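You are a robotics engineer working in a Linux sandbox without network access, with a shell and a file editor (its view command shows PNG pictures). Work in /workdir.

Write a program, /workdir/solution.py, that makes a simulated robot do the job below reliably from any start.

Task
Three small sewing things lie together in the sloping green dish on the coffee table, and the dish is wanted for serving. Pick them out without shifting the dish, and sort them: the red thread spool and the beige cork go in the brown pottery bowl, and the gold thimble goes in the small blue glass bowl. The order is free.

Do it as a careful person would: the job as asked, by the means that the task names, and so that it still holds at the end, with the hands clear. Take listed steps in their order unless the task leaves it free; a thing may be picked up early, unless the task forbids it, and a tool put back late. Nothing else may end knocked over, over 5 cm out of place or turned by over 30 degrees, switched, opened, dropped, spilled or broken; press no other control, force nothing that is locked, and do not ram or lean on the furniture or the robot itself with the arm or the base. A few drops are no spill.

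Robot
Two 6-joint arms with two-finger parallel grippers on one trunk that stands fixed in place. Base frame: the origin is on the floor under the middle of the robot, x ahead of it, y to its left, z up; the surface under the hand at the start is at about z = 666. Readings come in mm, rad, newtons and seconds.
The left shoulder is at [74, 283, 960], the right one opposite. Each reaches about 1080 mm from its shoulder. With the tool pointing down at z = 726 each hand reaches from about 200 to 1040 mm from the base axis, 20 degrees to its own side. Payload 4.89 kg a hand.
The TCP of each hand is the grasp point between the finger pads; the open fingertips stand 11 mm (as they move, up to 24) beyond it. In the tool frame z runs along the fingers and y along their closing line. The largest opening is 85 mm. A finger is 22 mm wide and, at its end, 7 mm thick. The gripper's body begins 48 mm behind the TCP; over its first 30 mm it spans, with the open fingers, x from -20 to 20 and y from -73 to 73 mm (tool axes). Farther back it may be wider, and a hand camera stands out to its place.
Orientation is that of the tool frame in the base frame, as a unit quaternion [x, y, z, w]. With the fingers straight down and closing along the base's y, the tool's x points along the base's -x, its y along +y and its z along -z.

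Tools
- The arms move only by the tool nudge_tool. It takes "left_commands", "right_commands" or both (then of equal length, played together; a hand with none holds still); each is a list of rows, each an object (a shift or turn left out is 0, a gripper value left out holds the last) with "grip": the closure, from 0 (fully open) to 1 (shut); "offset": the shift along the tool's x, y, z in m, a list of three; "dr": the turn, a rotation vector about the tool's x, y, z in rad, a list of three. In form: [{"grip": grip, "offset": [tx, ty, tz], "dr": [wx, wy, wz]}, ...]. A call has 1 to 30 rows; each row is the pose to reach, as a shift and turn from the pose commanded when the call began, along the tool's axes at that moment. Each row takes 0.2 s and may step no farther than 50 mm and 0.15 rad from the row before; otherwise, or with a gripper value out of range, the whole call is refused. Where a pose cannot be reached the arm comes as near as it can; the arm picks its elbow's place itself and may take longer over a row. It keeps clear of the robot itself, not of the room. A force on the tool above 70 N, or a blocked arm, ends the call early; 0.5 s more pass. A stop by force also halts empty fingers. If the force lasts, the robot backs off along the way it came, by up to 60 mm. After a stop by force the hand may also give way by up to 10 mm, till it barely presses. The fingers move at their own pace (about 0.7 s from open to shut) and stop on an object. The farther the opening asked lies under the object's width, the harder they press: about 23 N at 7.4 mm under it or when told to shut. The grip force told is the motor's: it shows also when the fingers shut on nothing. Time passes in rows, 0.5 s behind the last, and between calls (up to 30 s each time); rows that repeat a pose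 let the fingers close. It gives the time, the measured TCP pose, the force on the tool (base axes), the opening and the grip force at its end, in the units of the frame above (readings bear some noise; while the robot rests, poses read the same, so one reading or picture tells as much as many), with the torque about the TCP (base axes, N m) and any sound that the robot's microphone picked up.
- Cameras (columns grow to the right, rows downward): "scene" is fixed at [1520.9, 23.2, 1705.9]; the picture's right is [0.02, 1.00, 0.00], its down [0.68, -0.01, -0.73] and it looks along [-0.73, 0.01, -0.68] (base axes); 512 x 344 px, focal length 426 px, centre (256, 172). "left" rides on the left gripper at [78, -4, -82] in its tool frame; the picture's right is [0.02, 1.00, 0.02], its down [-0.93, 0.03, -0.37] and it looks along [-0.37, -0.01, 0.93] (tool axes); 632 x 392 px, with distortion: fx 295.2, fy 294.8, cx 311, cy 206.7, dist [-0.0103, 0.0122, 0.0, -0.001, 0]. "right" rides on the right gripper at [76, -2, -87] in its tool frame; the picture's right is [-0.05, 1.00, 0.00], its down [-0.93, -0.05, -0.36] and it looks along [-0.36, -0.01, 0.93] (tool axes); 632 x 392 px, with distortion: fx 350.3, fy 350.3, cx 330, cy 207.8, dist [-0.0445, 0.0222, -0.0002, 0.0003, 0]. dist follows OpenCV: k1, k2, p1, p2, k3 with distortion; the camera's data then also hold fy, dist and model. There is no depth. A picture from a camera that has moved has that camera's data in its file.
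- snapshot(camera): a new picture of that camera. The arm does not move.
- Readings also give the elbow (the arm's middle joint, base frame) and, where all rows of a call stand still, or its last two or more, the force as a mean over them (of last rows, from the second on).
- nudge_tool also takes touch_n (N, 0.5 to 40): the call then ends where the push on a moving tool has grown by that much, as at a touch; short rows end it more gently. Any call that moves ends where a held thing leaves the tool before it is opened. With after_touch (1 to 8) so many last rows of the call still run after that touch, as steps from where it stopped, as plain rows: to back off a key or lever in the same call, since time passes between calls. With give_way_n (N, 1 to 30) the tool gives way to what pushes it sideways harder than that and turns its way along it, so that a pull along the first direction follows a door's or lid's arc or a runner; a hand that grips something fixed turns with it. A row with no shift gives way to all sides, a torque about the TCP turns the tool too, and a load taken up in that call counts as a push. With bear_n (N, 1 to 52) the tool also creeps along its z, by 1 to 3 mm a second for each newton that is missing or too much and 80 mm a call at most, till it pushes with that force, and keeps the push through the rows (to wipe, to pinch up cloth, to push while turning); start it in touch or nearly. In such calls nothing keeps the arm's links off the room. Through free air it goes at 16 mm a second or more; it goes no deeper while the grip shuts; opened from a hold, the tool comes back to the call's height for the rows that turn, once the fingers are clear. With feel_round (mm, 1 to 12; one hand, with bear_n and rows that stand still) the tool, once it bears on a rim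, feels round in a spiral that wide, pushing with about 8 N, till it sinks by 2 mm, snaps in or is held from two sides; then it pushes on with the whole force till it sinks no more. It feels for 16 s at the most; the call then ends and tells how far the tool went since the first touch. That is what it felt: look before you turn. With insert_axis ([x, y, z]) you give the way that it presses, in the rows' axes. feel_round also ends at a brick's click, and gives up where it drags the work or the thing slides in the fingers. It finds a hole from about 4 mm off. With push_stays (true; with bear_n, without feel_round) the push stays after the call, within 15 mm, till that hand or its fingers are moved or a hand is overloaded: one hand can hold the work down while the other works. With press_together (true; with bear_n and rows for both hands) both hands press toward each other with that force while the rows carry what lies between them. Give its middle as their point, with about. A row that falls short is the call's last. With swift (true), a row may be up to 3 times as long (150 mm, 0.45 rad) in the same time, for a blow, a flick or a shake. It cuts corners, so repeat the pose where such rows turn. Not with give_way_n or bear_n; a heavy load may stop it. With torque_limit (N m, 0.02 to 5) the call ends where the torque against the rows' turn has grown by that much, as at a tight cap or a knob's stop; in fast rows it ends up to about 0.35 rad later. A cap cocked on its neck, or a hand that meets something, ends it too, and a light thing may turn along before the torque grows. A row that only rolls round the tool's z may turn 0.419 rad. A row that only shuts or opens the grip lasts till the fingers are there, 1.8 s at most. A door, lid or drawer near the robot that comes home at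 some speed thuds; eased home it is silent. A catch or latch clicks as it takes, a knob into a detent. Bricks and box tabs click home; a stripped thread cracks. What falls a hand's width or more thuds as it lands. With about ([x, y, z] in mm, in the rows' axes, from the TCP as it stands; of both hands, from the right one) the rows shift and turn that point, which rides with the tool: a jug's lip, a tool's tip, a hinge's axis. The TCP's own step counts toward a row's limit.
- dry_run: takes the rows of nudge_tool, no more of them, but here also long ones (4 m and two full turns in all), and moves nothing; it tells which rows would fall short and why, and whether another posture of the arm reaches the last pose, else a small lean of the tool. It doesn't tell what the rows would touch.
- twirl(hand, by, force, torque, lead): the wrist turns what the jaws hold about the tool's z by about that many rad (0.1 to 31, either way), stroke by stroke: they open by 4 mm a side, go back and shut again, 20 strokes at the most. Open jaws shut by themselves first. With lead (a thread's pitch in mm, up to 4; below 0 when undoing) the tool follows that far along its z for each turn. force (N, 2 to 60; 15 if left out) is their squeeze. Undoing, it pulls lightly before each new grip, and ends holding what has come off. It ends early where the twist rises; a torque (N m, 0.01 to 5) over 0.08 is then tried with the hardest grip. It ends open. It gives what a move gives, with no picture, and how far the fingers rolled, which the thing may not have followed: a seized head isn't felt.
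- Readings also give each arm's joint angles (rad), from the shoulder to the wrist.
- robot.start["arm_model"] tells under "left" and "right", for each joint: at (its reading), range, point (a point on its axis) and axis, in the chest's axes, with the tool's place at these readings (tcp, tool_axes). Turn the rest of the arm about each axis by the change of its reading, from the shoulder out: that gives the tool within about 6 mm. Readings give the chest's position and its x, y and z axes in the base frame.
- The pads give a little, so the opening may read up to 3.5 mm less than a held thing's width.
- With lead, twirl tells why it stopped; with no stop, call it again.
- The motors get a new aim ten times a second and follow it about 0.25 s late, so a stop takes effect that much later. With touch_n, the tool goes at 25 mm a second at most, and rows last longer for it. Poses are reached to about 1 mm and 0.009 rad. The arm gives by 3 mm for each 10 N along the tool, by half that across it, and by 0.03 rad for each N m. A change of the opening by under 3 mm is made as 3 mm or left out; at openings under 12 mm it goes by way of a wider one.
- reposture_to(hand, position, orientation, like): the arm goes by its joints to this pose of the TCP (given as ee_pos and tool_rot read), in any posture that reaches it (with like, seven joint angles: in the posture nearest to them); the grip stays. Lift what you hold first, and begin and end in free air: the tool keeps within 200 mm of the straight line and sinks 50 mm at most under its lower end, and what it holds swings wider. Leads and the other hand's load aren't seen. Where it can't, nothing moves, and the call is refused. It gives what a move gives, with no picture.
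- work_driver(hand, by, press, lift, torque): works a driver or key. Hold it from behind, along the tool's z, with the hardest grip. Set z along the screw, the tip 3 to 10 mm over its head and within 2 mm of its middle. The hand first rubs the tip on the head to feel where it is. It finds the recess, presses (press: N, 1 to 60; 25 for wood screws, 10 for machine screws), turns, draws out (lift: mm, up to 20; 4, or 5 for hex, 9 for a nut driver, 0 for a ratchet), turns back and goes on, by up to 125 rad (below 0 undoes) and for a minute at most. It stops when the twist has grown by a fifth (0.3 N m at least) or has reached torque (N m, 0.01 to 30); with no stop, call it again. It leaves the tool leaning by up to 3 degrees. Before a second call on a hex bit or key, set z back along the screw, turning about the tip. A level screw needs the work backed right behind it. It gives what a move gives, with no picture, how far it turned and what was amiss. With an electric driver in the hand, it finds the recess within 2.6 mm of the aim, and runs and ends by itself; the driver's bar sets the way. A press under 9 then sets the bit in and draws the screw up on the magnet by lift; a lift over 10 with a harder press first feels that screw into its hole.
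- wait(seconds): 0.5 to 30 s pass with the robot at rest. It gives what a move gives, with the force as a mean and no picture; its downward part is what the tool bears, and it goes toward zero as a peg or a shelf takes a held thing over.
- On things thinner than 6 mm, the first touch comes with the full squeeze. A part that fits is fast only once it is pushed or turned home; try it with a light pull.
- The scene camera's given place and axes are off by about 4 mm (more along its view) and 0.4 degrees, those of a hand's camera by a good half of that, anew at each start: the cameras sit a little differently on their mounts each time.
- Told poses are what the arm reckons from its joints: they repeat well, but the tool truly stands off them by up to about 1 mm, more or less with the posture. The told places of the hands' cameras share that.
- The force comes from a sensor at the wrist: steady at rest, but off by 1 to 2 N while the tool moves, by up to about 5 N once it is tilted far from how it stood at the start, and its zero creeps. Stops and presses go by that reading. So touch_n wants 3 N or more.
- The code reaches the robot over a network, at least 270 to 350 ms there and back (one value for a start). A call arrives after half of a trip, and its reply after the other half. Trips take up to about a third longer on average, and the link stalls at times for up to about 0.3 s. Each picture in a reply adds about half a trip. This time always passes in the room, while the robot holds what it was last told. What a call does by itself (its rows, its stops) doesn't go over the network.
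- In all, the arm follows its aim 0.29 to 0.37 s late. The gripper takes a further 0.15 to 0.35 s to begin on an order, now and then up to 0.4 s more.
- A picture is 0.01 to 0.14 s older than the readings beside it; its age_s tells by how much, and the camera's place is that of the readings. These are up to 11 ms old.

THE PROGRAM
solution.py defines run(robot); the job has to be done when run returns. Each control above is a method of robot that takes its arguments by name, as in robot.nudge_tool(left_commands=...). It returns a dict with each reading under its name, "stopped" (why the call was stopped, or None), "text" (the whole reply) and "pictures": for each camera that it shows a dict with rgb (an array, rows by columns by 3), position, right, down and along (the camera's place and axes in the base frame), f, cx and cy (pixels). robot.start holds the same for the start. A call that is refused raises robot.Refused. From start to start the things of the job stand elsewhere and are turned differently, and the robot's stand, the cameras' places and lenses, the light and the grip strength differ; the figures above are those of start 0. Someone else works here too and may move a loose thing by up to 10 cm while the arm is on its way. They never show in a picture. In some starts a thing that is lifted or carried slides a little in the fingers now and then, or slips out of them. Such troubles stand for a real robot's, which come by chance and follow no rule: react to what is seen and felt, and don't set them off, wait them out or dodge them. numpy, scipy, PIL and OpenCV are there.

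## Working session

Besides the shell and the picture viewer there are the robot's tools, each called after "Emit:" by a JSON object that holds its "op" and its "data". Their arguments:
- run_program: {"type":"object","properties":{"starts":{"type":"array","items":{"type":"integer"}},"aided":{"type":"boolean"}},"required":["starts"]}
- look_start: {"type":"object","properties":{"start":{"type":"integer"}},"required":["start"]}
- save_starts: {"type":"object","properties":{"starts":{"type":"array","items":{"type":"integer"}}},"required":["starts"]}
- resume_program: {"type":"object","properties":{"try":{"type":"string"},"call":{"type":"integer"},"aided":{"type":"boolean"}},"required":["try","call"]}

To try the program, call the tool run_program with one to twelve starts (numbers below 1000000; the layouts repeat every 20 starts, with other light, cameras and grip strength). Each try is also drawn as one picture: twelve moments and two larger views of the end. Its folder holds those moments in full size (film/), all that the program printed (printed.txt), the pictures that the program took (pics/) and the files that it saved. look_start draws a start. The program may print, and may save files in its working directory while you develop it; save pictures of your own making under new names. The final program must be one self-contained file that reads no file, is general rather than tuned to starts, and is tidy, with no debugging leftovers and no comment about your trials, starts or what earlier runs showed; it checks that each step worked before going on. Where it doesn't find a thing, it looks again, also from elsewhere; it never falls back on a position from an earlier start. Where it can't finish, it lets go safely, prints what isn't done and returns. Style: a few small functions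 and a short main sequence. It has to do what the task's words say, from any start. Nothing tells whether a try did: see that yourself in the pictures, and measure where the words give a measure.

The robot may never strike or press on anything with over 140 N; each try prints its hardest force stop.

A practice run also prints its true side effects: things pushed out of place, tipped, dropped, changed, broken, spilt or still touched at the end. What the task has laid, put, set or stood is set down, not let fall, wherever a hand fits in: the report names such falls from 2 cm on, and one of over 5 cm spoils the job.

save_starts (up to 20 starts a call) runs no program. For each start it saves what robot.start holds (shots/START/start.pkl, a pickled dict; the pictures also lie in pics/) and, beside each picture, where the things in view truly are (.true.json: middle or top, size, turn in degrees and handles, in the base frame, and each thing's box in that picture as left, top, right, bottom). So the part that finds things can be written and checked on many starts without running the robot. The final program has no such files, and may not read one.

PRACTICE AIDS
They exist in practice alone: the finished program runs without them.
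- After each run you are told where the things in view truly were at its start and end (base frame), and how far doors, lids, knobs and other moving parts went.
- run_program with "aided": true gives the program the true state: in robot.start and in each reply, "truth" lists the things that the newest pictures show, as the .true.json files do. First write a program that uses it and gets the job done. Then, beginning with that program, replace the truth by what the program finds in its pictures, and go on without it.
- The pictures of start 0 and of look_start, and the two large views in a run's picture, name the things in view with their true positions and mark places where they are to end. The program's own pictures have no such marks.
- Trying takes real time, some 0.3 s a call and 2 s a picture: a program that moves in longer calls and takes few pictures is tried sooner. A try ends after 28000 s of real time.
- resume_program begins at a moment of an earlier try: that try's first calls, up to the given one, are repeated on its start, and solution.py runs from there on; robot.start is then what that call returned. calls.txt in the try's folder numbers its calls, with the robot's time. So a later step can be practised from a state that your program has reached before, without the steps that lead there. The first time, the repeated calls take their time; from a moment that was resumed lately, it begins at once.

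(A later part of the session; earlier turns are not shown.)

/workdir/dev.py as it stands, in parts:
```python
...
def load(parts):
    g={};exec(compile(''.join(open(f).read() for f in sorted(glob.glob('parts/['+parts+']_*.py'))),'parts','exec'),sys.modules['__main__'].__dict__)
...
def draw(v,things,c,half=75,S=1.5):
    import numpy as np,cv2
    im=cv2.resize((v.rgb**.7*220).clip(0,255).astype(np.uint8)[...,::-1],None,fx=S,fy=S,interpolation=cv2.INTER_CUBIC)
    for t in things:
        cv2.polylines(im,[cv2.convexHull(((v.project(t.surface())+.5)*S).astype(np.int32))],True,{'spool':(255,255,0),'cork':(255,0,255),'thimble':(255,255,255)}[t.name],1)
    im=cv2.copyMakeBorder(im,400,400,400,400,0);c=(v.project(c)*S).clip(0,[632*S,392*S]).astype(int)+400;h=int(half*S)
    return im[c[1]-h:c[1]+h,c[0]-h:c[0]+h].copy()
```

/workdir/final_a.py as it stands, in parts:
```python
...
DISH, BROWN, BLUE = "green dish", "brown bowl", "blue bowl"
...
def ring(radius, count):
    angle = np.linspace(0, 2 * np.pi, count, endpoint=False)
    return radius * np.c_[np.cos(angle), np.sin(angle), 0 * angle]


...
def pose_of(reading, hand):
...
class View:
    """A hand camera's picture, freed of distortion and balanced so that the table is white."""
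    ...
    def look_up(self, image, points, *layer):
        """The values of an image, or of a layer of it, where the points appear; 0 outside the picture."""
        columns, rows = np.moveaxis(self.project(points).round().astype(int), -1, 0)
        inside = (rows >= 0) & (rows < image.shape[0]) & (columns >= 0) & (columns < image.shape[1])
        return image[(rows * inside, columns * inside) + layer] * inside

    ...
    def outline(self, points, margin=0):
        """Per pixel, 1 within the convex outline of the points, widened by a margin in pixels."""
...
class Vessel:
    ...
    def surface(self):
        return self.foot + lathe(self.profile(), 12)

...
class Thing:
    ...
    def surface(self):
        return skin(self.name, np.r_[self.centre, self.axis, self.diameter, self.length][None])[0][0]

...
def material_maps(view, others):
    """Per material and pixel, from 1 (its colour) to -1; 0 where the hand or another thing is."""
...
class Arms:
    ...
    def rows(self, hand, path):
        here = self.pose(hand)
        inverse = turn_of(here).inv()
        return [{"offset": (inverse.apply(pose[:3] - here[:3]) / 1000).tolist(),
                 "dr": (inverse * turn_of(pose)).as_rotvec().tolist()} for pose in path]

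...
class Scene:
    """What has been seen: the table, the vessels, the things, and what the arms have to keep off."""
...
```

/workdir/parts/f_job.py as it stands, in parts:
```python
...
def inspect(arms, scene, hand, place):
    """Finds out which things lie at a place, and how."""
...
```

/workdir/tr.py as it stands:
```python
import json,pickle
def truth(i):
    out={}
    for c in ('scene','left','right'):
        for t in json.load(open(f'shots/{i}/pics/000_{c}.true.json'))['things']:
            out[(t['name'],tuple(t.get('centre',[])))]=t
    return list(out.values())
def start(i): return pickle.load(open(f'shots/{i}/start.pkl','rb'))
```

Emit:
{"op": "run_program", "data": {"starts": [300,301,302,303,304,305,306,307,308,309]}}

```text
start 300: the program ran to its end; ended at 357 s after 129 calls; force stops 0; side effects: none; picture: runs/019_start300/film.png
truly, at the start (base frame, mm): thread spool middle [747.0, 155.0, 697.0], turned 174.0 degrees; porridge bowl middle [282.0, 216.0, 699.0], turned 104.0 degrees; cork middle [753.0, 190.0, 690.0], turned 176.0 degrees; thimble middle [729.0, 181.0, 683.0], turned 58.0 degrees; tea light bowl middle [904.0, -164.0, 695.0], turned -62.0 degrees; table lamp middle [719.0, 394.0, 893.0], turned 176.0 degrees; candlestick middle [448.0, 296.0, 762.0], turned 172.0 degrees; pebble middle [594.0, 104.0, 680.0], turned -137.0 degrees; table lamp switch middle [763.0, 298.0, 737.0], turned to -0.0 degrees (shut 0.0, open 20.0); glazed dish middle [748.0, 173.0, 690.0], turned 176.0 degrees; pebble middle [487.0, 201.0, 680.0], turned -92.0 degrees
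truly, at the end (base frame, mm): thread spool middle [277.0, 242.0, 696.0], turned -171.0 degrees; porridge bowl middle [282.0, 216.0, 699.0], turned 104.0 degrees; cork middle [294.0, 193.0, 693.0], turned -127.0 degrees; thimble middle [905.0, -161.0, 683.0], turned 59.0 degrees; tea light bowl middle [904.0, -164.0, 695.0], turned -62.0 degrees
truly, parts that move: table lamp switch turns from 0 (shut) to 20 (open) degrees: -0 at the start, -0 to -0 on the way, -0 at the end
The spool is in the brown bowl.
The cork is in the brown bowl.
The thimble is in the blue bowl.

start 301: the program ran to its end; ended at 455 s after 194 calls; force stops 0; side effects: none; picture: runs/019_start301/film.png
truly, at the start (base frame, mm): thread spool middle [782.0, -153.0, 700.0], turned 90.0 degrees; porridge bowl middle [371.0, -248.0, 702.0], turned 8.0 degrees; cork middle [818.0, -157.0, 693.0], turned 89.0 degrees; thimble middle [800.0, -134.0, 686.0], turned -174.0 degrees; tea light bowl middle [529.0, 222.0, 698.0], turned -138.0 degrees; pebble middle [701.0, 0.0, 684.0], turned 91.0 degrees; candlestick middle [883.0, 159.0, 765.0], turned 76.0 degrees; pebble middle [796.0, 4.0, 684.0], turned -156.0 degrees; glazed dish middle [800.0, -152.0, 694.0], turned 91.0 degrees; table lamp switch middle [925.0, -158.0, 741.0], turned to -0.0 degrees (shut 0.0, open 20.0)
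truly, at the end (base frame, mm): thread spool middle [373.0, -255.0, 699.0], turned 91.0 degrees; porridge bowl middle [371.0, -248.0, 702.0], turned 7.0 degrees; cork middle [358.0, -225.0, 696.0], turned 39.0 degrees; thimble middle [527.0, 214.0, 686.0], turned 177.0 degrees; tea light bowl middle [529.0, 222.0, 698.0], turned -138.0 degrees
truly, parts that move: table lamp switch turns from 0 (shut) to 20 (open) degrees: -0 at the start, -0 to -0 on the way, -0 at the end
The spool is in the brown bowl.
Not done: the cork was not seen in the brown bowl.
The thimble is in the blue bowl.

start 302: the program ran to its end; ended at 351 s after 128 calls; force stops 0; side effects: none; picture: runs/019_start302/film.png
truly, at the start (base frame, mm): thread spool middle [802.0, 178.0, 685.0], turned 173.0 degrees; porridge bowl middle [816.0, -249.0, 688.0], turned 163.0 degrees; cork middle [808.0, 212.0, 678.0], turned 174.0 degrees; thimble middle [787.0, 202.0, 671.0], turned 55.0 degrees; tea light bowl middle [486.0, 184.0, 684.0], turned 68.0 degrees; table lamp middle [783.0, 416.0, 880.0], turned 174.0 degrees; table lamp switch middle [822.0, 319.0, 725.0], turned to -0.0 degrees (shut 0.0, open 20.0); candlestick middle [453.0, 318.0, 747.0], turned 163.0 degrees; pebble middle [569.0, 219.0, 668.0], turned -129.0 degrees; pebble middle [641.0, 144.0, 668.0], turned -126.0 degrees; glazed dish middle [803.0, 196.0, 679.0], turned 174.0 degrees; reading glasses middle [479.0, 514.0, 673.0], turned -78.0 degrees
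truly, at the end (base frame, mm): thread spool middle [830.0, -263.0, 684.0], turned 161.0 degrees; porridge bowl middle [816.0, -249.0, 688.0], turned 163.0 degrees; cork middle [790.0, -247.0, 681.0], turned 112.0 degrees; thimble middle [484.0, 189.0, 671.0], turned 74.0 degrees; tea light bowl middle [486.0, 184.0, 684.0], turned 68.0 degrees
truly, parts that move: table lamp switch turns from 0 (shut) to 20 (open) degrees: -0 at the start, -0 to -0 on the way, -0 at the end
The spool is in the brown bowl.
The cork is in the brown bowl.
The thimble is in the blue bowl.

start 303: the program ran to its end; ended at 334 s after 130 calls; force stops 0; side effects: none; picture: runs/019_start303/film.png
truly, at the start (base frame, mm): thread spool middle [754.0, -77.0, 637.0], turned 99.0 degrees; porridge bowl middle [601.0, 232.0, 635.0], turned -45.0 degrees; cork middle [778.0, -90.0, 627.0], turned 178.0 degrees; thimble middle [759.0, -63.0, 620.0], turned -157.0 degrees; tea light bowl middle [512.0, 4.0, 631.0], turned 18.0 degrees; candlestick middle [818.0, 220.0, 689.0], turned 112.0 degrees; pebble middle [754.0, 156.0, 618.0], turned 175.0 degrees; pebble middle [667.0, 42.0, 618.0], turned 75.0 degrees; glazed dish middle [761.0, -82.0, 628.0], turned 94.0 degrees; table lamp switch middle [874.0, -80.0, 670.0], turned to -0.0 degrees (shut 0.0, open 20.0)
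truly, at the end (base frame, mm): thread spool middle [611.0, 225.0, 625.0], turned 111.0 degrees; porridge bowl middle [601.0, 232.0, 635.0], turned -45.0 degrees; cork middle [589.0, 252.0, 630.0], turned 139.0 degrees; thimble middle [506.0, 3.0, 620.0], turned 179.0 degrees; tea light bowl middle [512.0, 4.0, 631.0], turned 18.0 degrees
truly, parts that move: table lamp switch turns from 0 (shut) to 20 (open) degrees: -0 at the start, -0 to -0 on the way, -0 at the end
The spool is in the brown bowl.
The cork is in the brown bowl.
The thimble is in the blue bowl.

start 304: the program ran to its end; ended at 356 s after 131 calls; force stops 0; side effects: none; picture: runs/019_start304/film.png
truly, at the start (base frame, mm): thread spool middle [788.0, -247.0, 698.0], turned 85.0 degrees; porridge bowl middle [906.0, 203.0, 700.0], turned 67.0 degrees; cork middle [821.0, -256.0, 691.0], turned 153.0 degrees; thimble middle [812.0, -235.0, 691.0], turned 120.0 degrees; tea light bowl middle [390.0, -344.0, 696.0], turned 93.0 degrees; glazed dish middle [806.0, -249.0, 692.0], turned 85.0 degrees; pebble middle [767.0, -84.0, 681.0], turned 53.0 degrees; pebble middle [836.0, 18.0, 681.0], turned 144.0 degrees; table lamp switch middle [929.0, -267.0, 739.0], turned to -0.0 degrees (shut 0.0, open 20.0); candlestick middle [929.0, 42.0, 763.0], turned 49.0 degrees; table lamp middle [1026.0, -226.0, 894.0], turned 85.0 degrees
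truly, at the end (base frame, mm): thread spool middle [912.0, 189.0, 689.0], turned 91.0 degrees; porridge bowl middle [906.0, 203.0, 700.0], turned 68.0 degrees; cork middle [902.0, 222.0, 687.0], turned 28.0 degrees; thimble middle [390.0, -340.0, 684.0], turned 160.0 degrees; tea light bowl middle [390.0, -344.0, 696.0], turned 93.0 degrees
truly, parts that move: table lamp switch turns from 0 (shut) to 20 (open) degrees: -0 at the start, -0 to -0 on the way, -0 at the end
The spool is in the brown bowl.
The cork is in the brown bowl.
The thimble is in the blue bowl.

start 305: the program ran to its end; ended at 340 s after 128 calls; force stops 0; side effects: none; picture: runs/019_start305/film.png
truly, at the start (base frame, mm): thread spool middle [821.0, 190.0, 703.0], turned 176.0 degrees; porridge bowl middle [878.0, -211.0, 705.0], turned 97.0 degrees; cork middle [819.0, 228.0, 695.0], turned -169.0 degrees; thimble middle [800.0, 213.0, 690.0], turned -122.0 degrees; tea light bowl middle [627.0, -68.0, 701.0], turned 85.0 degrees; candlestick middle [527.0, 328.0, 771.0], turned 167.0 degrees; pebble middle [590.0, 217.0, 686.0], turned -95.0 degrees; table lamp middle [795.0, 429.0, 900.0], turned 176.0 degrees; pebble middle [635.0, 132.0, 686.0], turned -130.0 degrees; table lamp switch middle [838.0, 332.0, 744.0], turned to -0.0 degrees (shut 0.0, open 20.0); reading glasses middle [508.0, 516.0, 690.0], turned -98.0 degrees; glazed dish middle [822.0, 208.0, 696.0], turned 176.0 degrees
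truly, at the end (base frame, mm): thread spool middle [891.0, -201.0, 694.0], turned -155.0 degrees; porridge bowl middle [878.0, -211.0, 705.0], turned 97.0 degrees; cork middle [856.0, -224.0, 699.0], turned 150.0 degrees; thimble middle [627.0, -66.0, 690.0], turned -125.0 degrees; tea light bowl middle [627.0, -68.0, 701.0], turned 85.0 degrees
truly, parts that move: table lamp switch turns from 0 (shut) to 20 (open) degrees: -0 at the start, -0 to -0 on the way, -0 at the end
The spool is in the brown bowl.
The cork is in the brown bowl.
The thimble is in the blue bowl.

start 306: the program ran to its end; ended at 341 s after 129 calls; force stops 0; side effects: none; picture: runs/019_start306/film.png
truly, at the start (base frame, mm): thread spool middle [716.0, -138.0, 633.0], turned 88.0 degrees; porridge bowl middle [517.0, -214.0, 631.0], turned 44.0 degrees; cork middle [743.0, -143.0, 623.0], turned 43.0 degrees; thimble middle [737.0, -119.0, 617.0], turned 154.0 degrees; tea light bowl middle [555.0, 211.0, 628.0], turned -13.0 degrees; candlestick middle [801.0, 200.0, 694.0], turned 104.0 degrees; pebble middle [682.0, 4.0, 614.0], turned 96.0 degrees; pebble middle [773.0, 85.0, 614.0], turned 129.0 degrees; glazed dish middle [727.0, -134.0, 624.0], turned 88.0 degrees; table lamp switch middle [839.0, -144.0, 666.0], turned to -0.0 degrees (shut 0.0, open 20.0); table lamp middle [924.0, -102.0, 806.0], turned 88.0 degrees
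truly, at the end (base frame, mm): thread spool middle [522.0, -223.0, 621.0], turned 45.0 degrees; porridge bowl middle [517.0, -214.0, 631.0], turned 44.0 degrees; cork middle [530.0, -192.0, 626.0], turned -38.0 degrees; thimble middle [548.0, 211.0, 617.0], turned 153.0 degrees; tea light bowl middle [555.0, 211.0, 628.0], turned -13.0 degrees
truly, parts that move: table lamp switch turns from 0 (shut) to 20 (open) degrees: -0 at the start, -0 to -0 on the way, -0 at the end
The spool is in the brown bowl.
The cork is in the brown bowl.
The thimble is in the blue bowl.

start 307: the program ran to its end; ended at 335 s after 128 calls; force stops 0; side effects: none; picture: runs/019_start307/film.png
truly, at the start (base frame, mm): thread spool middle [743.0, -114.0, 628.0], turned 98.0 degrees; porridge bowl middle [482.0, -135.0, 626.0], turned 134.0 degrees; cork middle [777.0, -118.0, 618.0], turned 85.0 degrees; thimble middle [769.0, -96.0, 613.0], turned 154.0 degrees; tea light bowl middle [451.0, 128.0, 623.0], turned -41.0 degrees; pebble middle [716.0, 22.0, 609.0], turned 98.0 degrees; pebble middle [776.0, 118.0, 609.0], turned -153.0 degrees; candlestick middle [845.0, 168.0, 681.0], turned 117.0 degrees; glazed dish middle [760.0, -110.0, 619.0], turned 94.0 degrees
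truly, at the end (base frame, mm): thread spool middle [491.0, -126.0, 616.0], turned 62.0 degrees; porridge bowl middle [482.0, -135.0, 626.0], turned 134.0 degrees; cork middle [476.0, -150.0, 614.0], turned 148.0 degrees; thimble middle [452.0, 119.0, 613.0], turned 174.0 degrees; tea light bowl middle [451.0, 128.0, 623.0], turned -41.0 degrees
truly, parts that move: table lamp switch turns from 0 (shut) to 20 (open) degrees: -0 at the start, -0 to -0 on the way, -0 at the end
The spool is in the brown bowl.
The cork is in the brown bowl.
The thimble is in the blue bowl.

start 308: the program ran to its end; ended at 333 s after 128 calls; force stops 0; side effects: none; picture: runs/019_start308/film.png
truly, at the start (base frame, mm): thread spool middle [761.0, -139.0, 663.0], turned 90.0 degrees; porridge bowl middle [375.0, -187.0, 664.0], turned 25.0 degrees; cork middle [793.0, -153.0, 656.0], turned 104.0 degrees; thimble middle [789.0, -127.0, 650.0], turned -60.0 degrees; tea light bowl middle [550.0, 117.0, 660.0], turned -151.0 degrees; pebble middle [739.0, 89.0, 647.0], turned 176.0 degrees; glazed dish middle [778.0, -139.0, 657.0], turned 90.0 degrees; pebble middle [732.0, 27.0, 647.0], turned 72.0 degrees; table lamp switch middle [898.0, -145.0, 702.0], turned to -0.0 degrees (shut 0.0, open 20.0); candlestick middle [898.0, 211.0, 726.0], turned 136.0 degrees
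truly, at the end (base frame, mm): thread spool middle [382.0, -187.0, 662.0], turned 90.0 degrees; porridge bowl middle [374.0, -187.0, 664.0], turned 24.0 degrees; cork middle [349.0, -185.0, 659.0], turned 128.0 degrees; thimble middle [552.0, 109.0, 649.0], turned -30.0 degrees; tea light bowl middle [550.0, 117.0, 660.0], turned -151.0 degrees
truly, parts that move: table lamp switch turns from 0 (shut) to 20 (open) degrees: -0 at the start, -0 to -0 on the way, -0 at the end
The spool is in the brown bowl.
The cork is in the brown bowl.
The thimble is in the blue bowl.

start 309: the program ran to its end; ended at 345 s after 130 calls; force stops 0; side effects: none; picture: runs/019_start309/film.png
truly, at the start (base frame, mm): thread spool middle [778.0, -108.0, 684.0], turned 94.0 degrees; porridge bowl middle [397.0, -182.0, 686.0], turned 131.0 degrees; cork middle [812.0, -107.0, 677.0], turned 96.0 degrees; thimble middle [797.0, -90.0, 671.0], turned 177.0 degrees; tea light bowl middle [577.0, 155.0, 682.0], turned -155.0 degrees; candlestick middle [869.0, 261.0, 746.0], turned 58.0 degrees; pebble middle [722.0, 119.0, 667.0], turned 158.0 degrees; pebble middle [779.0, 60.0, 667.0], turned 71.0 degrees
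truly, at the end (base frame, mm): thread spool middle [404.0, -186.0, 683.0], turned 94.0 degrees; porridge bowl middle [395.0, -183.0, 686.0], turned 131.0 degrees; cork middle [373.0, -174.0, 680.0], turned 82.0 degrees; thimble middle [574.0, 146.0, 671.0], turned 166.0 degrees; tea light bowl middle [577.0, 155.0, 682.0], turned -155.0 degrees
truly, parts that move: table lamp switch turns from 0 (shut) to 20 (open) degrees: -0 at the start, -0 to -0 on the way, -0 at the end
The spool is in the brown bowl.
The cork is in the brown bowl.
The thimble is in the blue bowl.
```

View /workdir/runs/019_start301/film.png

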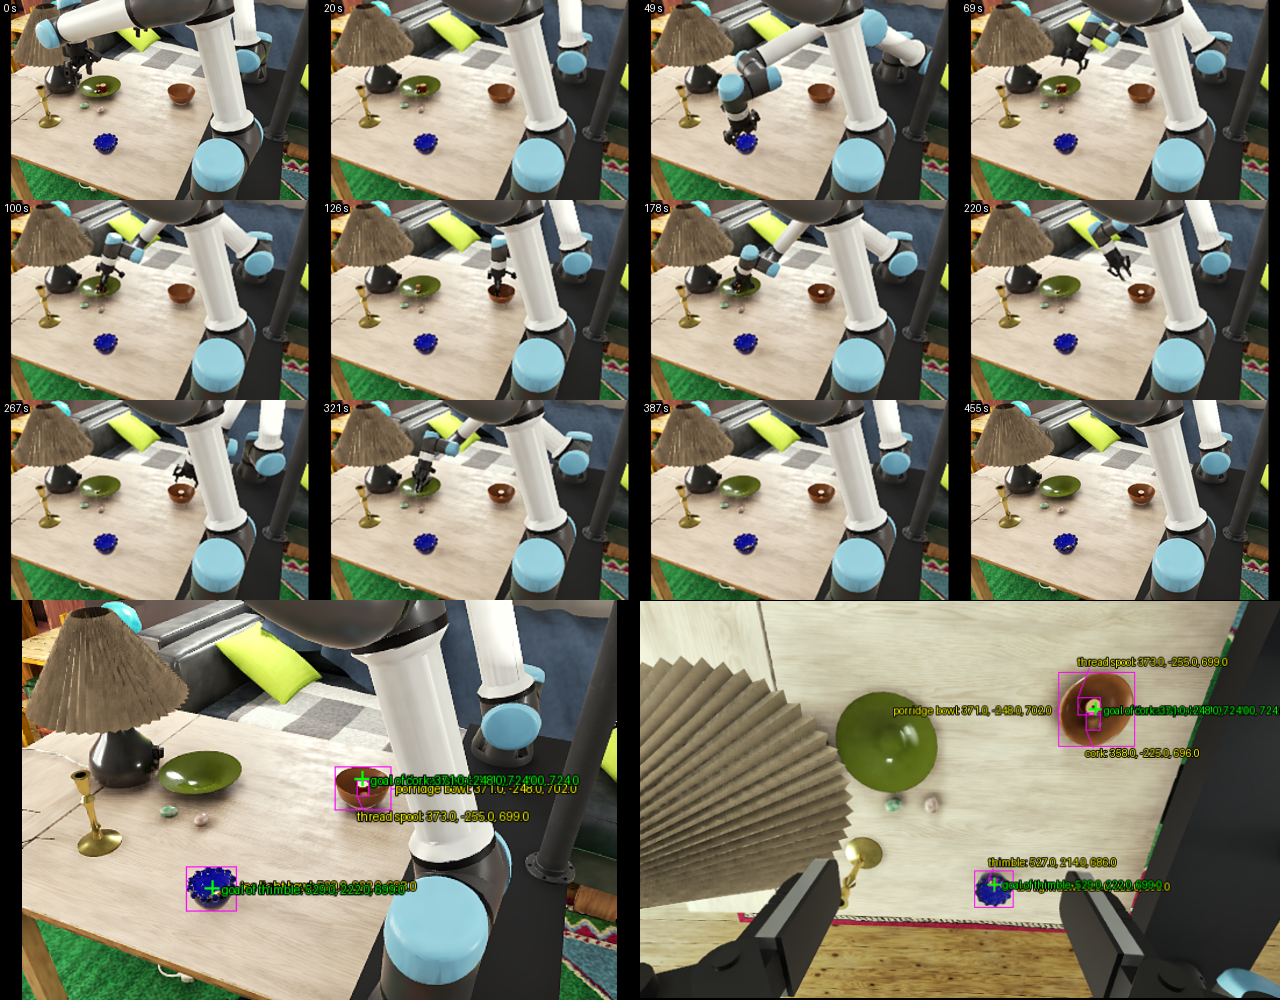

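```bash
cd /workdir; ls runs/019_start301 runs/019_start301/pics | tr '\n' ' ' | cut -c1-1500; echo; sed -n '78,92p' runs/019_start301/calls.txt | cut -c1-200; cat $(ls runs/019_start301/pics/*.json | sed -n 20p) | tr -d ' \n' | cut -c1-700
```

```text
runs/019_start301: calls.txt film film.png pics printed.txt solution.py  runs/019_start301/pics: 000_left.json 000_left.png 000_right.json 000_right.png 000_scene.json 000_scene.png 005_left.json 005_left.png 007_left.json 007_left.png 009_left.json 009_left.png 015_right.json 015_right.png 017_right.json 017_right.png 019_right.json 019_right.png 022_right.json 022_right.png 024_right.json 024_right.png 027_right.json 027_right.png 030_right.json 030_right.png 032_right.json 032_right.png 035_right.json 035_right.png 037_right.json 037_right.png 040_right.json 040_right.png 042_right.json 042_right.png 045_right.json 045_right.png 047_right.json 047_right.png 051_right.json 051_right.png 062_right.json 062_right.png 066_right.json 066_right.png 071_right.json 071_right.png 073_right.json 073_right.png 075_right.json 075_right.png 078_right.json 078_right.png 080_right.json 080_right.png 082_right.json 082_right.png 086_right.json 086_right.png 095_right.json 095_right.png 099_right.json 099_right.png 103_right.json 103_right.png 105_right.json 105_right.png 108_right.json 108_right.png 114_left.json 114_left.png 116_left.json 116_left.png 118_left.json 118_left.png 122_right.json 122_right.png 124_right.json 124_right.png 127_right.json 127_right.png 129_right.json 129_right.png 131_right.json 131_right.png 133_right.json 133_right.png 136_right.json 136_right.png 138_right.json 138_right.png 140_right.json 140_right.png 142_right.json 142_right.png 145_right.json 145_right.

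78 208.4 s snapshot
79 210.4 s nudge_tool
80 213.8 s nudge_tool
81 215.4 s nudge_tool
82 215.8 s snapshot
83 218.2 s nudge_tool
84 218.5 s snapshot
85 220.5 s nudge_tool
86 220.8 s snapshot
87 229.1 s nudge_tool
88 230.3 s nudge_tool
89 231.6 s nudge_tool
90 233.0 s nudge_tool
91 233.3 s snapshot
92 234.9 s nudge_tool
{"position":[670.5,-211.1,849.2],"right":[-0.619,0.7507,-0.2309],"down":[0.4134,0.5615,0.7169],"along":[0.6678,0.3483,-0.6578],"f":300.5,"cx":310.6,"cy":196.4,"fy":300.8,"dist":[0.0283,0.0073,0.0007,0.001,0],"model":"radial","age_s":0.102}
```

```bash
cd /workdir && cat > fp.py <<'EOF'
from dev import *
import json
def note(*a,**k): pass
load('abcdef')
import __main__ as M
def view(f):
    p={k:np.array(v) if isinstance(v,list) else v for k,v in json.load(open(f+'.json')).items()};p['rgb']=cv2.imread(f+'.png')[...,::-1]
    Rm=np.array([p['right'],p['down'],p['along']]).T@np.array([[0,1,0],[-.93,0,-.368],[-.368,0,.93]]);t=Rotation.from_matrix(Rm)
    pose=pose_of({'left_tool_rot':t.as_quat(),'left_joint angles':[0]*7,'left_ee_pos':p['position']-t.apply([77,0,-85])},'left')
    return View(p,pose,35,np.zeros(3))
def heat(v,m,lo,hi,c):
    keep=v.rgb;v.rgb=(cv2.applyColorMap((((m-lo)/(hi-lo)).clip(0,1)*255).astype(np.uint8),cv2.COLORMAP_TURBO)[...,::-1]/220.)**(1/.7)
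    im=draw(v,[],c,65,.8);v.rgb=keep;return im
PLAINLY_SEEN=-1;rows=[]
for cs in ((103,105,108),(133,136,138)):
    W=[view('runs/019_start301/pics/%03d_right'%c) for c in cs]
    sc=Scene.__new__(Scene);sc.vessels={DISH:Vessel(DISH,np.array([800,-152,669.]),111,1),BROWN:Vessel(BROWN,np.array([371,-248,669.]),71,1)};sc.things={}
    M.look_at=lambda *a,**k:W; M.update_vessel=lambda *a:True
    class A: held=Thing('thimble',*[0]*5)
    inspect(A,sc,'x',sc.vessels[BROWN].foot);print({n:(t.centre.round(),round(t.score,2)) for n,t in sc.things.items()})
    c=np.array([358,-225,696.]);row=[]
    for v in W:
        ins=v.outline(sc.vessels[BROWN].surface())*v.free>0
        print([np.median(m[ins]).round(2) for m in(v.redness,v.yellowness)],[v.look_up(m,c+ring(8,5)).round(2) for m in(v.redness,v.yellowness)])
        row+=[draw(v,list(sc.things.values()),c,65,.8),heat(v,v.redness,0,1,c),heat(v,v.yellowness,0,1.2,c),heat(v,material_maps(v,[sc.things['spool']])[...,2],-1,1,c)]
    rows.append(np.hstack(row))
cv2.imwrite('pics/o.png',np.vstack(rows))
EOF
python fp.py 2>&1 | sed 's/np.float[0-9]*//g'
```

```text
numpy/_core/fromnumeric.py:3860: RuntimeWarning: Mean of empty slice.
  return _methods._mean(a, axis=axis, dtype=dtype,
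numpy/_core/_methods.py:144: RuntimeWarning: invalid value encountered in divide
  ret = ret.dtype.type(ret / rcount)
{'spool': (array([ 372., -259.,  698.]), (0.52)), 'cork': (array([ 356., -229.,  693.]), (0.08))}
[(0.47), (0.52)] [array([0.35, 0.35, 0.33, 0.33, 0.35], dtype=float32), array([0.41, 0.41, 0.42, 0.41, 0.41], dtype=float32)]
[(0.45), (0.5)] [array([0.35, 0.34, 0.31, 0.35, 0.37], dtype=float32), array([0.38, 0.4 , 0.41, 0.42, 0.4 ], dtype=float32)]
[(0.45), (0.49)] [array([0.4 , 0.37, 0.34, 0.31, 0.34], dtype=float32), array([0.42, 0.39, 0.4 , 0.4 , 0.41], dtype=float32)]
{'spool': (array([ 374., -252.,  699.]), (0.29)), 'cork': (array([ 360., -222.,  697.]), (0.06))}
[(nan), (nan)] [array([0., 0., 0., 0., 0.], dtype=float32), array([0., 0., 0., 0., 0.], dtype=float32)]
[(0.49), (0.53)] [array([0.38, 0.33, 0.39, 0.46, 0.41], dtype=float32), array([0.4 , 0.42, 0.44, 0.47, 0.41], dtype=float32)]
[(0.48), (0.51)] [array([0.39, 0.35, 0.33, 0.38, 0.39], dtype=float32), array([0.42, 0.41, 0.42, 0.43, 0.39], dtype=float32)]
```

View /workdir/pics/o.png

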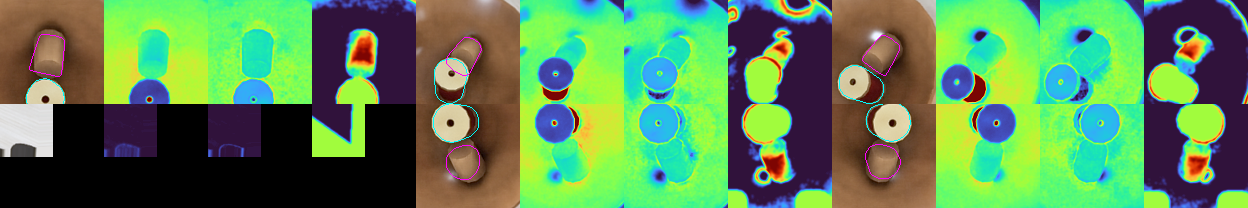

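```bash
cd /workdir && md5sum solution.py final_a.py && cat parts/a_head.py parts/b_view.py && cat fp.py
```

```text
381b66c3583f1c6d9d46902d4a391ae2  solution.py
381b66c3583f1c6d9d46902d4a391ae2  final_a.py
"""Sort the spool, the cork and the thimble out of the green dish into their bowls.

Lengths are in mm, angles in rad, places in the base frame. A pose of a hand is
(x, y, z, yaw, lean x, lean y): the lean is the way that the wrist is tipped from over the TCP.
"""
from collections import Counter
from contextlib import contextmanager
from dataclasses import dataclass, replace
from functools import lru_cache

import cv2
import numpy as np
from scipy import optimize
from scipy.spatial import cKDTree
from scipy.spatial.transform import Rotation

DISH, BROWN, BLUE = "green dish", "brown bowl", "blue bowl"
GOALS = {"spool": BROWN, "cork": BROWN, "thimble": BLUE}

SIDE = {"left": 1, "right": -1}
UP = np.array([0.0, 0.0, 1.0])
DOWN = Rotation.from_quat([0, 1, 0, 0])
OPEN = 85.0                # the widest opening
EMPTY = 9                  # fingers that are closer than this hold nothing
RELEASE = 8                # how much wider the fingers go to let a thing go
LIFT_OFF = 8               # how far a thing goes straight up first, so that it drags nothing along
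SAFE_GAP = 18              # the least gap between an arm and an obstacle
CAMERA = [(77, 0, -85)]    # about where a hand's camera rides, in the tool frame
SURVEY = [(620, 290, 1290), (590, 240, 1290), (650, 240, 1290)]
ATTEMPTS = 7

# A vessel's usual rim radius, and its inside as (radius, height) in parts of that radius.
VESSELS = {
    DISH: (105, [(0, 0.076), (0.29, 0.076), (0.36, 0.14), (0.63, 0.295), (0.82, 0.39), (1, 0.412)]),
    BROWN: (68, [(0, 0.093), (0.45, 0.093), (0.6, 0.245), (0.75, 0.36), (0.87, 0.6), (0.92, 0.92), (1, 0.92)]),
    BLUE: (43, [(0, 0.17), (0.42, 0.17), (0.6, 0.36), (0.69, 0.6), (0.7, 1.07), (0.8, 1.21), (1, 1.23)]),
}
# The usual height of the lamp shade's lower edge, and the lamp as (radius, height) in parts of that.
LAMP_HEIGHT = 222
LAMP_FOOT = [(0.3, 0), (0.5, 0.3), (0.4, 0.55), (0.15, 1)]
LAMP_SHADE = [(0.84, 1), (0.21, 1.97)]


class Trouble(Exception):
    """A step did not work."""


# ---------------------------------------------------------------- geometry

def unit(v):
    return v / (np.linalg.norm(v, axis=-1, keepdims=True) + 1e-12)


def grid(*axes):
    return np.stack(np.meshgrid(*axes, indexing="ij"), -1).reshape(-1, len(axes)).astype(float)


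def ring(radius, count):
    angle = np.linspace(0, 2 * np.pi, count, endpoint=False)
    return radius * np.c_[np.cos(angle), np.sin(angle), 0 * angle]


def lathe(profile, step):
    """Points, about a step apart, on the surface that a (radius, height) profile sweeps round z."""
    profile = np.asarray(profile, float)
    line = np.vstack([np.linspace(a, b, int(np.linalg.norm(b - a) / step) + 2) for a, b in zip(profile, profile[1:])])
    return np.vstack([ring(r, int(2 * np.pi * r / step) + 1) + h * UP for r, h in line])


def turn_of(poses):
    poses = np.asarray(poses)
    lean = Rotation.from_rotvec(poses[..., [5, 4, 3]] * [-1, 1, 0])
    return lean * Rotation.from_rotvec(poses[..., 3:4] * UP) * DOWN


def pose_of(reading, hand):
    turn = Rotation.from_quat(reading[hand + "_tool_rot"])
    back = turn.apply(-UP)
    lean = back[:2] / np.sinc(np.arccos(min(back[2], 1)) / np.pi)
    yaw = (Rotation.from_rotvec([lean[1], -lean[0], 0]) * turn * DOWN.inv()).as_rotvec()[2]
    joints = reading[hand + "_joint angles"]
    laps = np.round((SIDE[hand] * (joints[6] - joints[0]) - yaw) / (2 * np.pi))
    return np.r_[reading[hand + "_ee_pos"], yaw + 2 * np.pi * laps, lean]


def tip_reach(opening):
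    """How far the fingertips stand beyond the TCP: they swing forward as they shut."""
    return 11 + 0.92 * (np.sqrt(57 ** 2 - (opening / 2 - 4.7) ** 2) - 42.7)


def finger_boxes(opening):
    """The corners of the hand's convex parts in the tool frame: pads, knuckles and palm."""
    half, tip = opening / 2, tip_reach(opening)
    pad = np.vstack([grid([-11, 11], [half, half + 8], [tip]), grid([-11, 11], [half, half + 14], [tip - 38])])
    knuckle = np.vstack([grid([-19, 19], [half, half + 30], [tip - 38]), grid([-20, 20], [5, 73], [-75])])
    return [pad, pad * [1, -1, 1], knuckle, knuckle * [1, -1, 1], grid([-30, 30], [-40, 40], [-80, -58])]


# ---------------------------------------------------------------- pictures

def between(value, low, high, soft):
    """1 well inside low..high, 0 well outside, and a half on the bounds."""
    return np.clip(0.5 + np.minimum(value - low, high - value) / (2 * soft), 0, 1)


class View:
    """A hand camera's picture, freed of distortion and balanced so that the table is white."""

    def __init__(self, picture, pose, opening, mount):
        height, width = picture["rgb"].shape[:2]
        lens = np.array([[picture["f"], 0, picture["cx"] - 0.5],
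                         [0, picture.get("fy", picture["f"]), picture["cy"] - 0.5], [0, 0, 1]])
        bend = np.array(picture.get("dist", np.zeros(5)), float)
        maps = cv2.initUndistortRectifyMap(lens, bend, None, lens, (width, height), cv2.CV_32FC1)
        rgb = cv2.remap(picture["rgb"].astype(np.float32), *maps, cv2.INTER_LINEAR, borderMode=cv2.BORDER_REPLICATE)
        self.pose, self.eye = pose, picture["position"] + turn_of(pose).apply(mount)
        self.matrix = lens @ np.array([picture["right"], picture["down"], picture["along"]])
        self.free = cv2.remap(np.ones((height, width), np.float32), *maps, cv2.INTER_NEAREST)
        for box in finger_boxes(opening):
            self.free *= 1 - self.outline(pose[:3] + turn_of(pose).apply(box), 11)
        pale = rgb.min(2) * self.free
        low, high = np.percentile(pale[self.free > 0], [80, 95])
        self.rgb = rgb / np.median(rgb[(pale >= low) & (pale <= high)], axis=0)
        red, green, blue = np.log(cv2.GaussianBlur(self.rgb, (0, 0), 0.8) + 0.04).transpose(2, 0, 1)
        self.redness, self.yellowness, self.tint = red - green, green - blue, red - blue
        self.ground = 0     # per pixel, 1 where it has the colour of what the things lie on

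    def project(self, points):
        p = (points - self.eye) @ self.matrix.T
        return p[..., :2] / np.maximum(p[..., 2:], 1)

    def look_up(self, image, points, *layer):
        """The values of an image, or of a layer of it, where the points appear; 0 outside the picture."""
        columns, rows = np.moveaxis(self.project(points).round().astype(int), -1, 0)
        inside = (rows >= 0) & (rows < image.shape[0]) & (columns >= 0) & (columns < image.shape[1])
        return image[(rows * inside, columns * inside) + layer] * inside

    def rays(self, columns, rows):
        return np.stack([columns, rows, np.ones_like(rows)], -1) @ np.linalg.inv(self.matrix).T

    def level(self, z):
        """The homography from (x, y) at height z to the picture."""
        return self.matrix @ np.c_[np.eye(3)[:, :2], z * UP - self.eye]

    def warped(self, image, other, z):
        """An image that belongs to another view, as it appears in this one if it lies at height z."""
        return cv2.warpPerspective(image, self.level(z) @ np.linalg.inv(other.level(z)), self.free.shape[::-1])

    def outline(self, points, margin=0):
        """Per pixel, 1 within the convex outline of the points, widened by a margin in pixels."""
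        mask, ahead = np.zeros_like(self.free), points[(points - self.eye) @ self.matrix[2] > 1]
        if len(ahead):
            hull = cv2.convexHull(self.project(ahead).round().astype(np.int32))
            cv2.fillConvexPoly(mask, hull, 1)
            cv2.polylines(mask, [hull], True, 1, 2 * margin + 1)
        return mask

    def confine(self, vessel):
        """Keeps the vessel's glaze, and all that is outside the vessel, from passing for a thing."""
        r, y, inside = self.redness, self.yellowness, self.outline(vessel.surface())
        glaze = np.median(r[inside * self.free > 0]) if np.any(inside * self.free) else 0
        if vessel.name == DISH:
            self.ground = between(r, -9, glaze + 0.08, 0.04) * between(y, 0.5, 9, 0.1)
        elif vessel.name == BROWN:
            gleam = between(y, -9, 0.17, 0.06) * between(r, y - 0.13, glaze, 0.04)
            self.ground = np.maximum(between(r, 0.8 * glaze, glaze + 0.3, 0.06), gleam)
        self.ground = np.maximum(self.ground, 1 - inside)

    def bare(self):
        """Per pixel, 1 where it shows nothing but the table."""
        white = (abs(self.redness) + abs(self.yellowness) < 0.22) & (self.rgb.mean(2) > 0.3)
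        return cv2.erode(white * self.free, np.ones((5, 5)))

    def looks_like(self, vessel):
        """Per pixel, from 1 (the vessel's colour) to -1 (another colour); 0 where hidden."""
        r, y = self.redness, self.yellowness
        if vessel == DISH:
            match = between(r, -0.55, 0.02, 0.05) * between(y, 0.4, 9, 0.1)
        elif vessel == BROWN:
            match = between(r, 0.2, 1.0, 0.05) * between(y, 0.05, 1.3, 0.05)
        else:
            match = between(y, -9, -0.3, 0.1)
        return (2 * match - 1) * self.free


def mount_error(views):
    """How far the camera sits off its told place (tool frame), from where it sees the open finger pads."""
    edges = [((11, 43.7, -25), (11, 43.7, 7), (0, 1, 0)), ((11, 50, -25), (11, 50, -12), (0, -1, 0)),
             ((11, 45, -26.5), (11, 49, -26.5), (0, 0, 1)), ((-11, 42.6, -15), (-11, 42.6, 6), (-2, 0, 0)),
             ((-7, 42.6, 11), (7, 42.6, 11), (0, 0, 2))]
    points = np.vstack([np.linspace(a, b, 8) * [1, side, 1] for a, b, _ in edges for side in (1, -1)])
    lighter = np.vstack([np.tile(way, (8, 1)) * [1, side, 1] for _, _, way in edges for side in (1, -1)])
    view, turn = views[0], turn_of(views[0].pose).as_matrix()
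    grey = np.log(np.mean([other.rgb.mean(2) for other in views], axis=0) + 0.05)
    error = np.zeros(3)
    for step, blur in ((0.8, 1.5), (0.15, 1.0)):
        image = cv2.GaussianBlur(grey, (0, 0), blur)
        tried = error + step * grid(*[range(-10, 11)] * 3)
        light, dark = (view.look_up(image, view.pose[:3] + (points + way * lighter - tried[:, None]) @ turn.T)
                       for way in (0.6, -0.6))
        error = tried[np.tanh(1.5 * (light - dark)).sum(1).argmax()]
    return error


# ---------------------------------------------------------------- the table and what stands on it

@dataclass
class Vessel:
    name: str
    foot: np.ndarray
    radius: float
    score: float

    def profile(self):
        return self.radius * np.array(VESSELS[self.name][1])

    def surface(self):
        return self.foot + lathe(self.profile(), 12)

    def top_at(self, points, margin=0):
        """The greatest height of the vessel, from its foot, within the margin round each point."""
        out = np.hypot(points[..., 0] - self.foot[0], points[..., 1] - self.foot[1])
        return np.interp(out + margin, *self.profile().T) * (out < self.radius + margin)

    def floor_at(self, points):
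        """The height of the vessel below each point, from its foot; 0 beside it and under its flaring wall."""
        return self.top_at(points) * (points[..., 2] - self.foot[2] > self.top_at(points, -8) - 10)

    def sighted(self, view):
        """The vessel where a new view shows it, and how far that is from where it was."""
        new = find_vessel(self.name, [view], self.foot, self.radius + 160, self.foot[2:], [self.radius], 2)
        return new, np.linalg.norm(new.foot - self.foot)


def find_vessel(name, views, middle, span, tables, radii, cell):
    """The place, table height and radius at which a disc of the vessel's colour stands out best."""
    size = int(2 * span / cell)
    corner = np.asarray(middle[:2]) - span
    to_world = np.array([[cell, 0, corner[0]], [0, cell, corner[1]], [0, 0, 1]])
    masks = [cv2.GaussianBlur(view.looks_like(name), (0, 0), 1) for view in views]
    rim = VESSELS[name][1][-1][1] * np.mean(radii)
    found = []
    for table in tables:
        plan = np.mean([cv2.warpPerspective(mask, view.level(table + rim) @ to_world, (size, size),
                                            flags=cv2.INTER_LINEAR | cv2.WARP_INVERSE_MAP)
                        for view, mask in zip(views, masks)], axis=0)
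        for radius in radii:
            half = int(1.3 * radius / cell) + 1
            out = np.hypot(*np.mgrid[-half:half + 1, -half:half + 1]) * cell / radius - 1
            inner = between(out, -9, 0, cell / radius / 2) * np.clip(1 + out / 0.7, 0, 1)
            outer = between(out, 0, 9, cell / radius / 2) * np.clip(1 - out / 0.3, 0, 1)
            match = cv2.filter2D(plan, -1, inner / inner.sum() - outer / outer.sum(), borderType=cv2.BORDER_CONSTANT)
            _, score, _, spot = cv2.minMaxLoc(match)
            found.append(Vessel(name, np.r_[corner + cell * np.array(spot), table], radius, score / 2))
    return max(found, key=lambda vessel: vessel.score)


def find_vessels(views):
    """The three vessels in views from high above; the dish, as the largest, gives the table's height."""
    sizes = VESSELS[DISH][0] * np.array([0.92, 1, 1.08])
    dish = find_vessel(DISH, views, (650, 0), 560, np.arange(500, 780, 12), sizes, 5)
    tables, sizes = dish.foot[2] + np.arange(-14, 15, 2), dish.radius + np.arange(-6, 7, 1.5)
    dish = find_vessel(DISH, views, dish.foot, 170, tables, sizes, 2)
    bowls = [find_vessel(name, views, (650, 0), 560, dish.foot[2:], VESSELS[name][0] * np.arange(0.86, 1.15, 0.02), 2)
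             for name in (BROWN, BLUE)]
    for vessel in [dish] + bowls:
        if vessel.score < 0.2:
            raise Trouble(f"the {vessel.name} is not to be seen")
    return {vessel.name: vessel for vessel in [dish] + bowls}


def stereo_cloud(views):
    """The points on which three pictures from neighbouring places agree."""
    def mean(image):
        return cv2.blur(image, (7, 7))

    main = views[-1]
    greys = [cv2.GaussianBlur(np.log(view.rgb.mean(2) + 0.05), (0, 0), 0.7) for view in views]
    a, mean_a = greys[-1], mean(greys[-1])
    heights = main.eye[2] - 1 / np.linspace(1 / 1500, 1 / 230, 110)
    scores = np.ones((len(heights),) + a.shape, np.float32)
    for score, z in zip(scores, heights):
        for view, grey in zip(views[:-1], greys):
            b, free = main.warped(grey, view, z), main.warped(view.free, view, z)
            mean_b = mean(b)
            spread = mean(a * a + b * b) - mean_a ** 2 - mean_b ** 2 + 0.1 * (mean_a - mean_b) ** 2 + 3e-4
            np.minimum(score, free * 2 * (mean(a * b) - mean_a * mean_b) / spread, out=score)
    best = np.where(scores.max(0) * main.free > 0.7, scores.argmax(0), -1).astype(np.int16)
    cv2.filterSpeckles(best, -1, 50, 1)
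    rows, columns = np.nonzero(best >= 0)
    rays = main.rays(columns, rows)
    return main.eye + rays * ((heights[best[rows, columns]] - main.eye[2]) / rays[:, 2])[:, None]


def shade_gap(points, x, y, size):
    """How far points, with z counted from the table, lie from a lamp shade."""
    a, b = size * np.array(LAMP_SHADE)
    p = np.c_[np.hypot(points[:, 0] - x, points[:, 1] - y), points[:, 2]] - a
    return np.linalg.norm(p - np.clip(p @ (b - a) / np.sum((b - a) ** 2), 0, 1)[:, None] * (b - a), axis=1)


def find_lamp(cloud, table, size):
    """The axis and size of the shade that fits the high points."""
    high = cloud[(cloud[:, 2] > table + 0.9 * size) & (cloud[:, 0] > 220)] - table * UP
    high = np.unique(np.round(high / 8), axis=0) * 8
    if len(high) < 150:
        raise Trouble("the lamp is not to be seen")
    guess = min(grid(np.arange(300, 1250, 25), np.arange(-650, 651, 25)),
                key=lambda p: np.minimum(shade_gap(high[::5], *p, size), 30).sum())
    return np.r_[optimize.least_squares(lambda p: shade_gap(high, *p, size), guess, loss="cauchy", f_scale=6).x, size]


def find_posts(clouds, table, lamp):
    """Places and heights of the slim, tall things beside the lamp, such as a candlestick."""
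    shade = lathe(lamp[2] * np.array(LAMP_SHADE), 30) + np.r_[lamp[:2], table]
    beside_shade = [cloud[view.look_up(view.outline(shade), cloud) == 0] for view, cloud in clouds.items()]
    points = np.vstack(beside_shade) - table * UP
    off_lamp = (shade_gap(points, *lamp) > 30) & (np.linalg.norm(points[:, :2] - lamp[:2], axis=1) > 0.6 * lamp[2])
    points = points[off_lamp & (points[:, 2] > 100) & (points[:, 2] < 260) & (points[:, 0] > 240)]
    posts = []
    while len(points):
        crowd = cKDTree(points[:, :2]).query_ball_point(points[:, :2], 18, return_length=True)
        if crowd.max() < 150:
            break
        apart = np.linalg.norm(points[:, :2] - points[crowd.argmax(), :2], axis=1)
        posts.append(np.r_[np.median(points[apart < 30, :2], axis=0), np.percentile(points[apart < 30, 2], 90)])
        points = points[apart > 50]
    return posts


from dev import *
import json
def note(*a,**k): pass
load('abcdef')
import __main__ as M
def view(f):
    p={k:np.array(v) if isinstance(v,list) else v for k,v in json.load(open(f+'.json')).items()};p['rgb']=cv2.imread(f+'.png')[...,::-1]
    Rm=np.array([p['right'],p['down'],p['along']]).T@np.array([[0,1,0],[-.93,0,-.368],[-.368,0,.93]]);t=Rotation.from_matrix(Rm)
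    pose=pose_of({'left_tool_rot':t.as_quat(),'left_joint angles':[0]*7,'left_ee_pos':p['position']-t.apply([77,0,-85])},'left')
    return View(p,pose,35,np.zeros(3))
def heat(v,m,lo,hi,c):
    keep=v.rgb;v.rgb=(cv2.applyColorMap((((m-lo)/(hi-lo)).clip(0,1)*255).astype(np.uint8),cv2.COLORMAP_TURBO)[...,::-1]/220.)**(1/.7)
    im=draw(v,[],c,65,.8);v.rgb=keep;return im
PLAINLY_SEEN=-1;rows=[]
for cs in ((103,105,108),(133,136,138)):
    W=[view('runs/019_start301/pics/%03d_right'%c) for c in cs]
    sc=Scene.__new__(Scene);sc.vessels={DISH:Vessel(DISH,np.array([800,-152,669.]),111,1),BROWN:Vessel(BROWN,np.array([371,-248,669.]),71,1)};sc.things={}
    M.look_at=lambda *a,**k:W; M.update_vessel=lambda *a:True
    class A: held=Thing('thimble',*[0]*5)
    inspect(A,sc,'x',sc.vessels[BROWN].foot);print({n:(t.centre.round(),round(t.score,2)) for n,t in sc.things.items()})
    c=np.array([358,-225,696.]);row=[]
    for v in W:
        ins=v.outline(sc.vessels[BROWN].surface())*v.free>0
        print([np.median(m[ins]).round(2) for m in(v.redness,v.yellowness)],[v.look_up(m,c+ring(8,5)).round(2) for m in(v.redness,v.yellowness)])
        row+=[draw(v,list(sc.things.values()),c,65,.8),heat(v,v.redness,0,1,c),heat(v,v.yellowness,0,1.2,c),heat(v,material_maps(v,[sc.things['spool']])[...,2],-1,1,c)]
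    rows.append(np.hstack(row))
cv2.imwrite('pics/o.png',np.vstack(rows))
```

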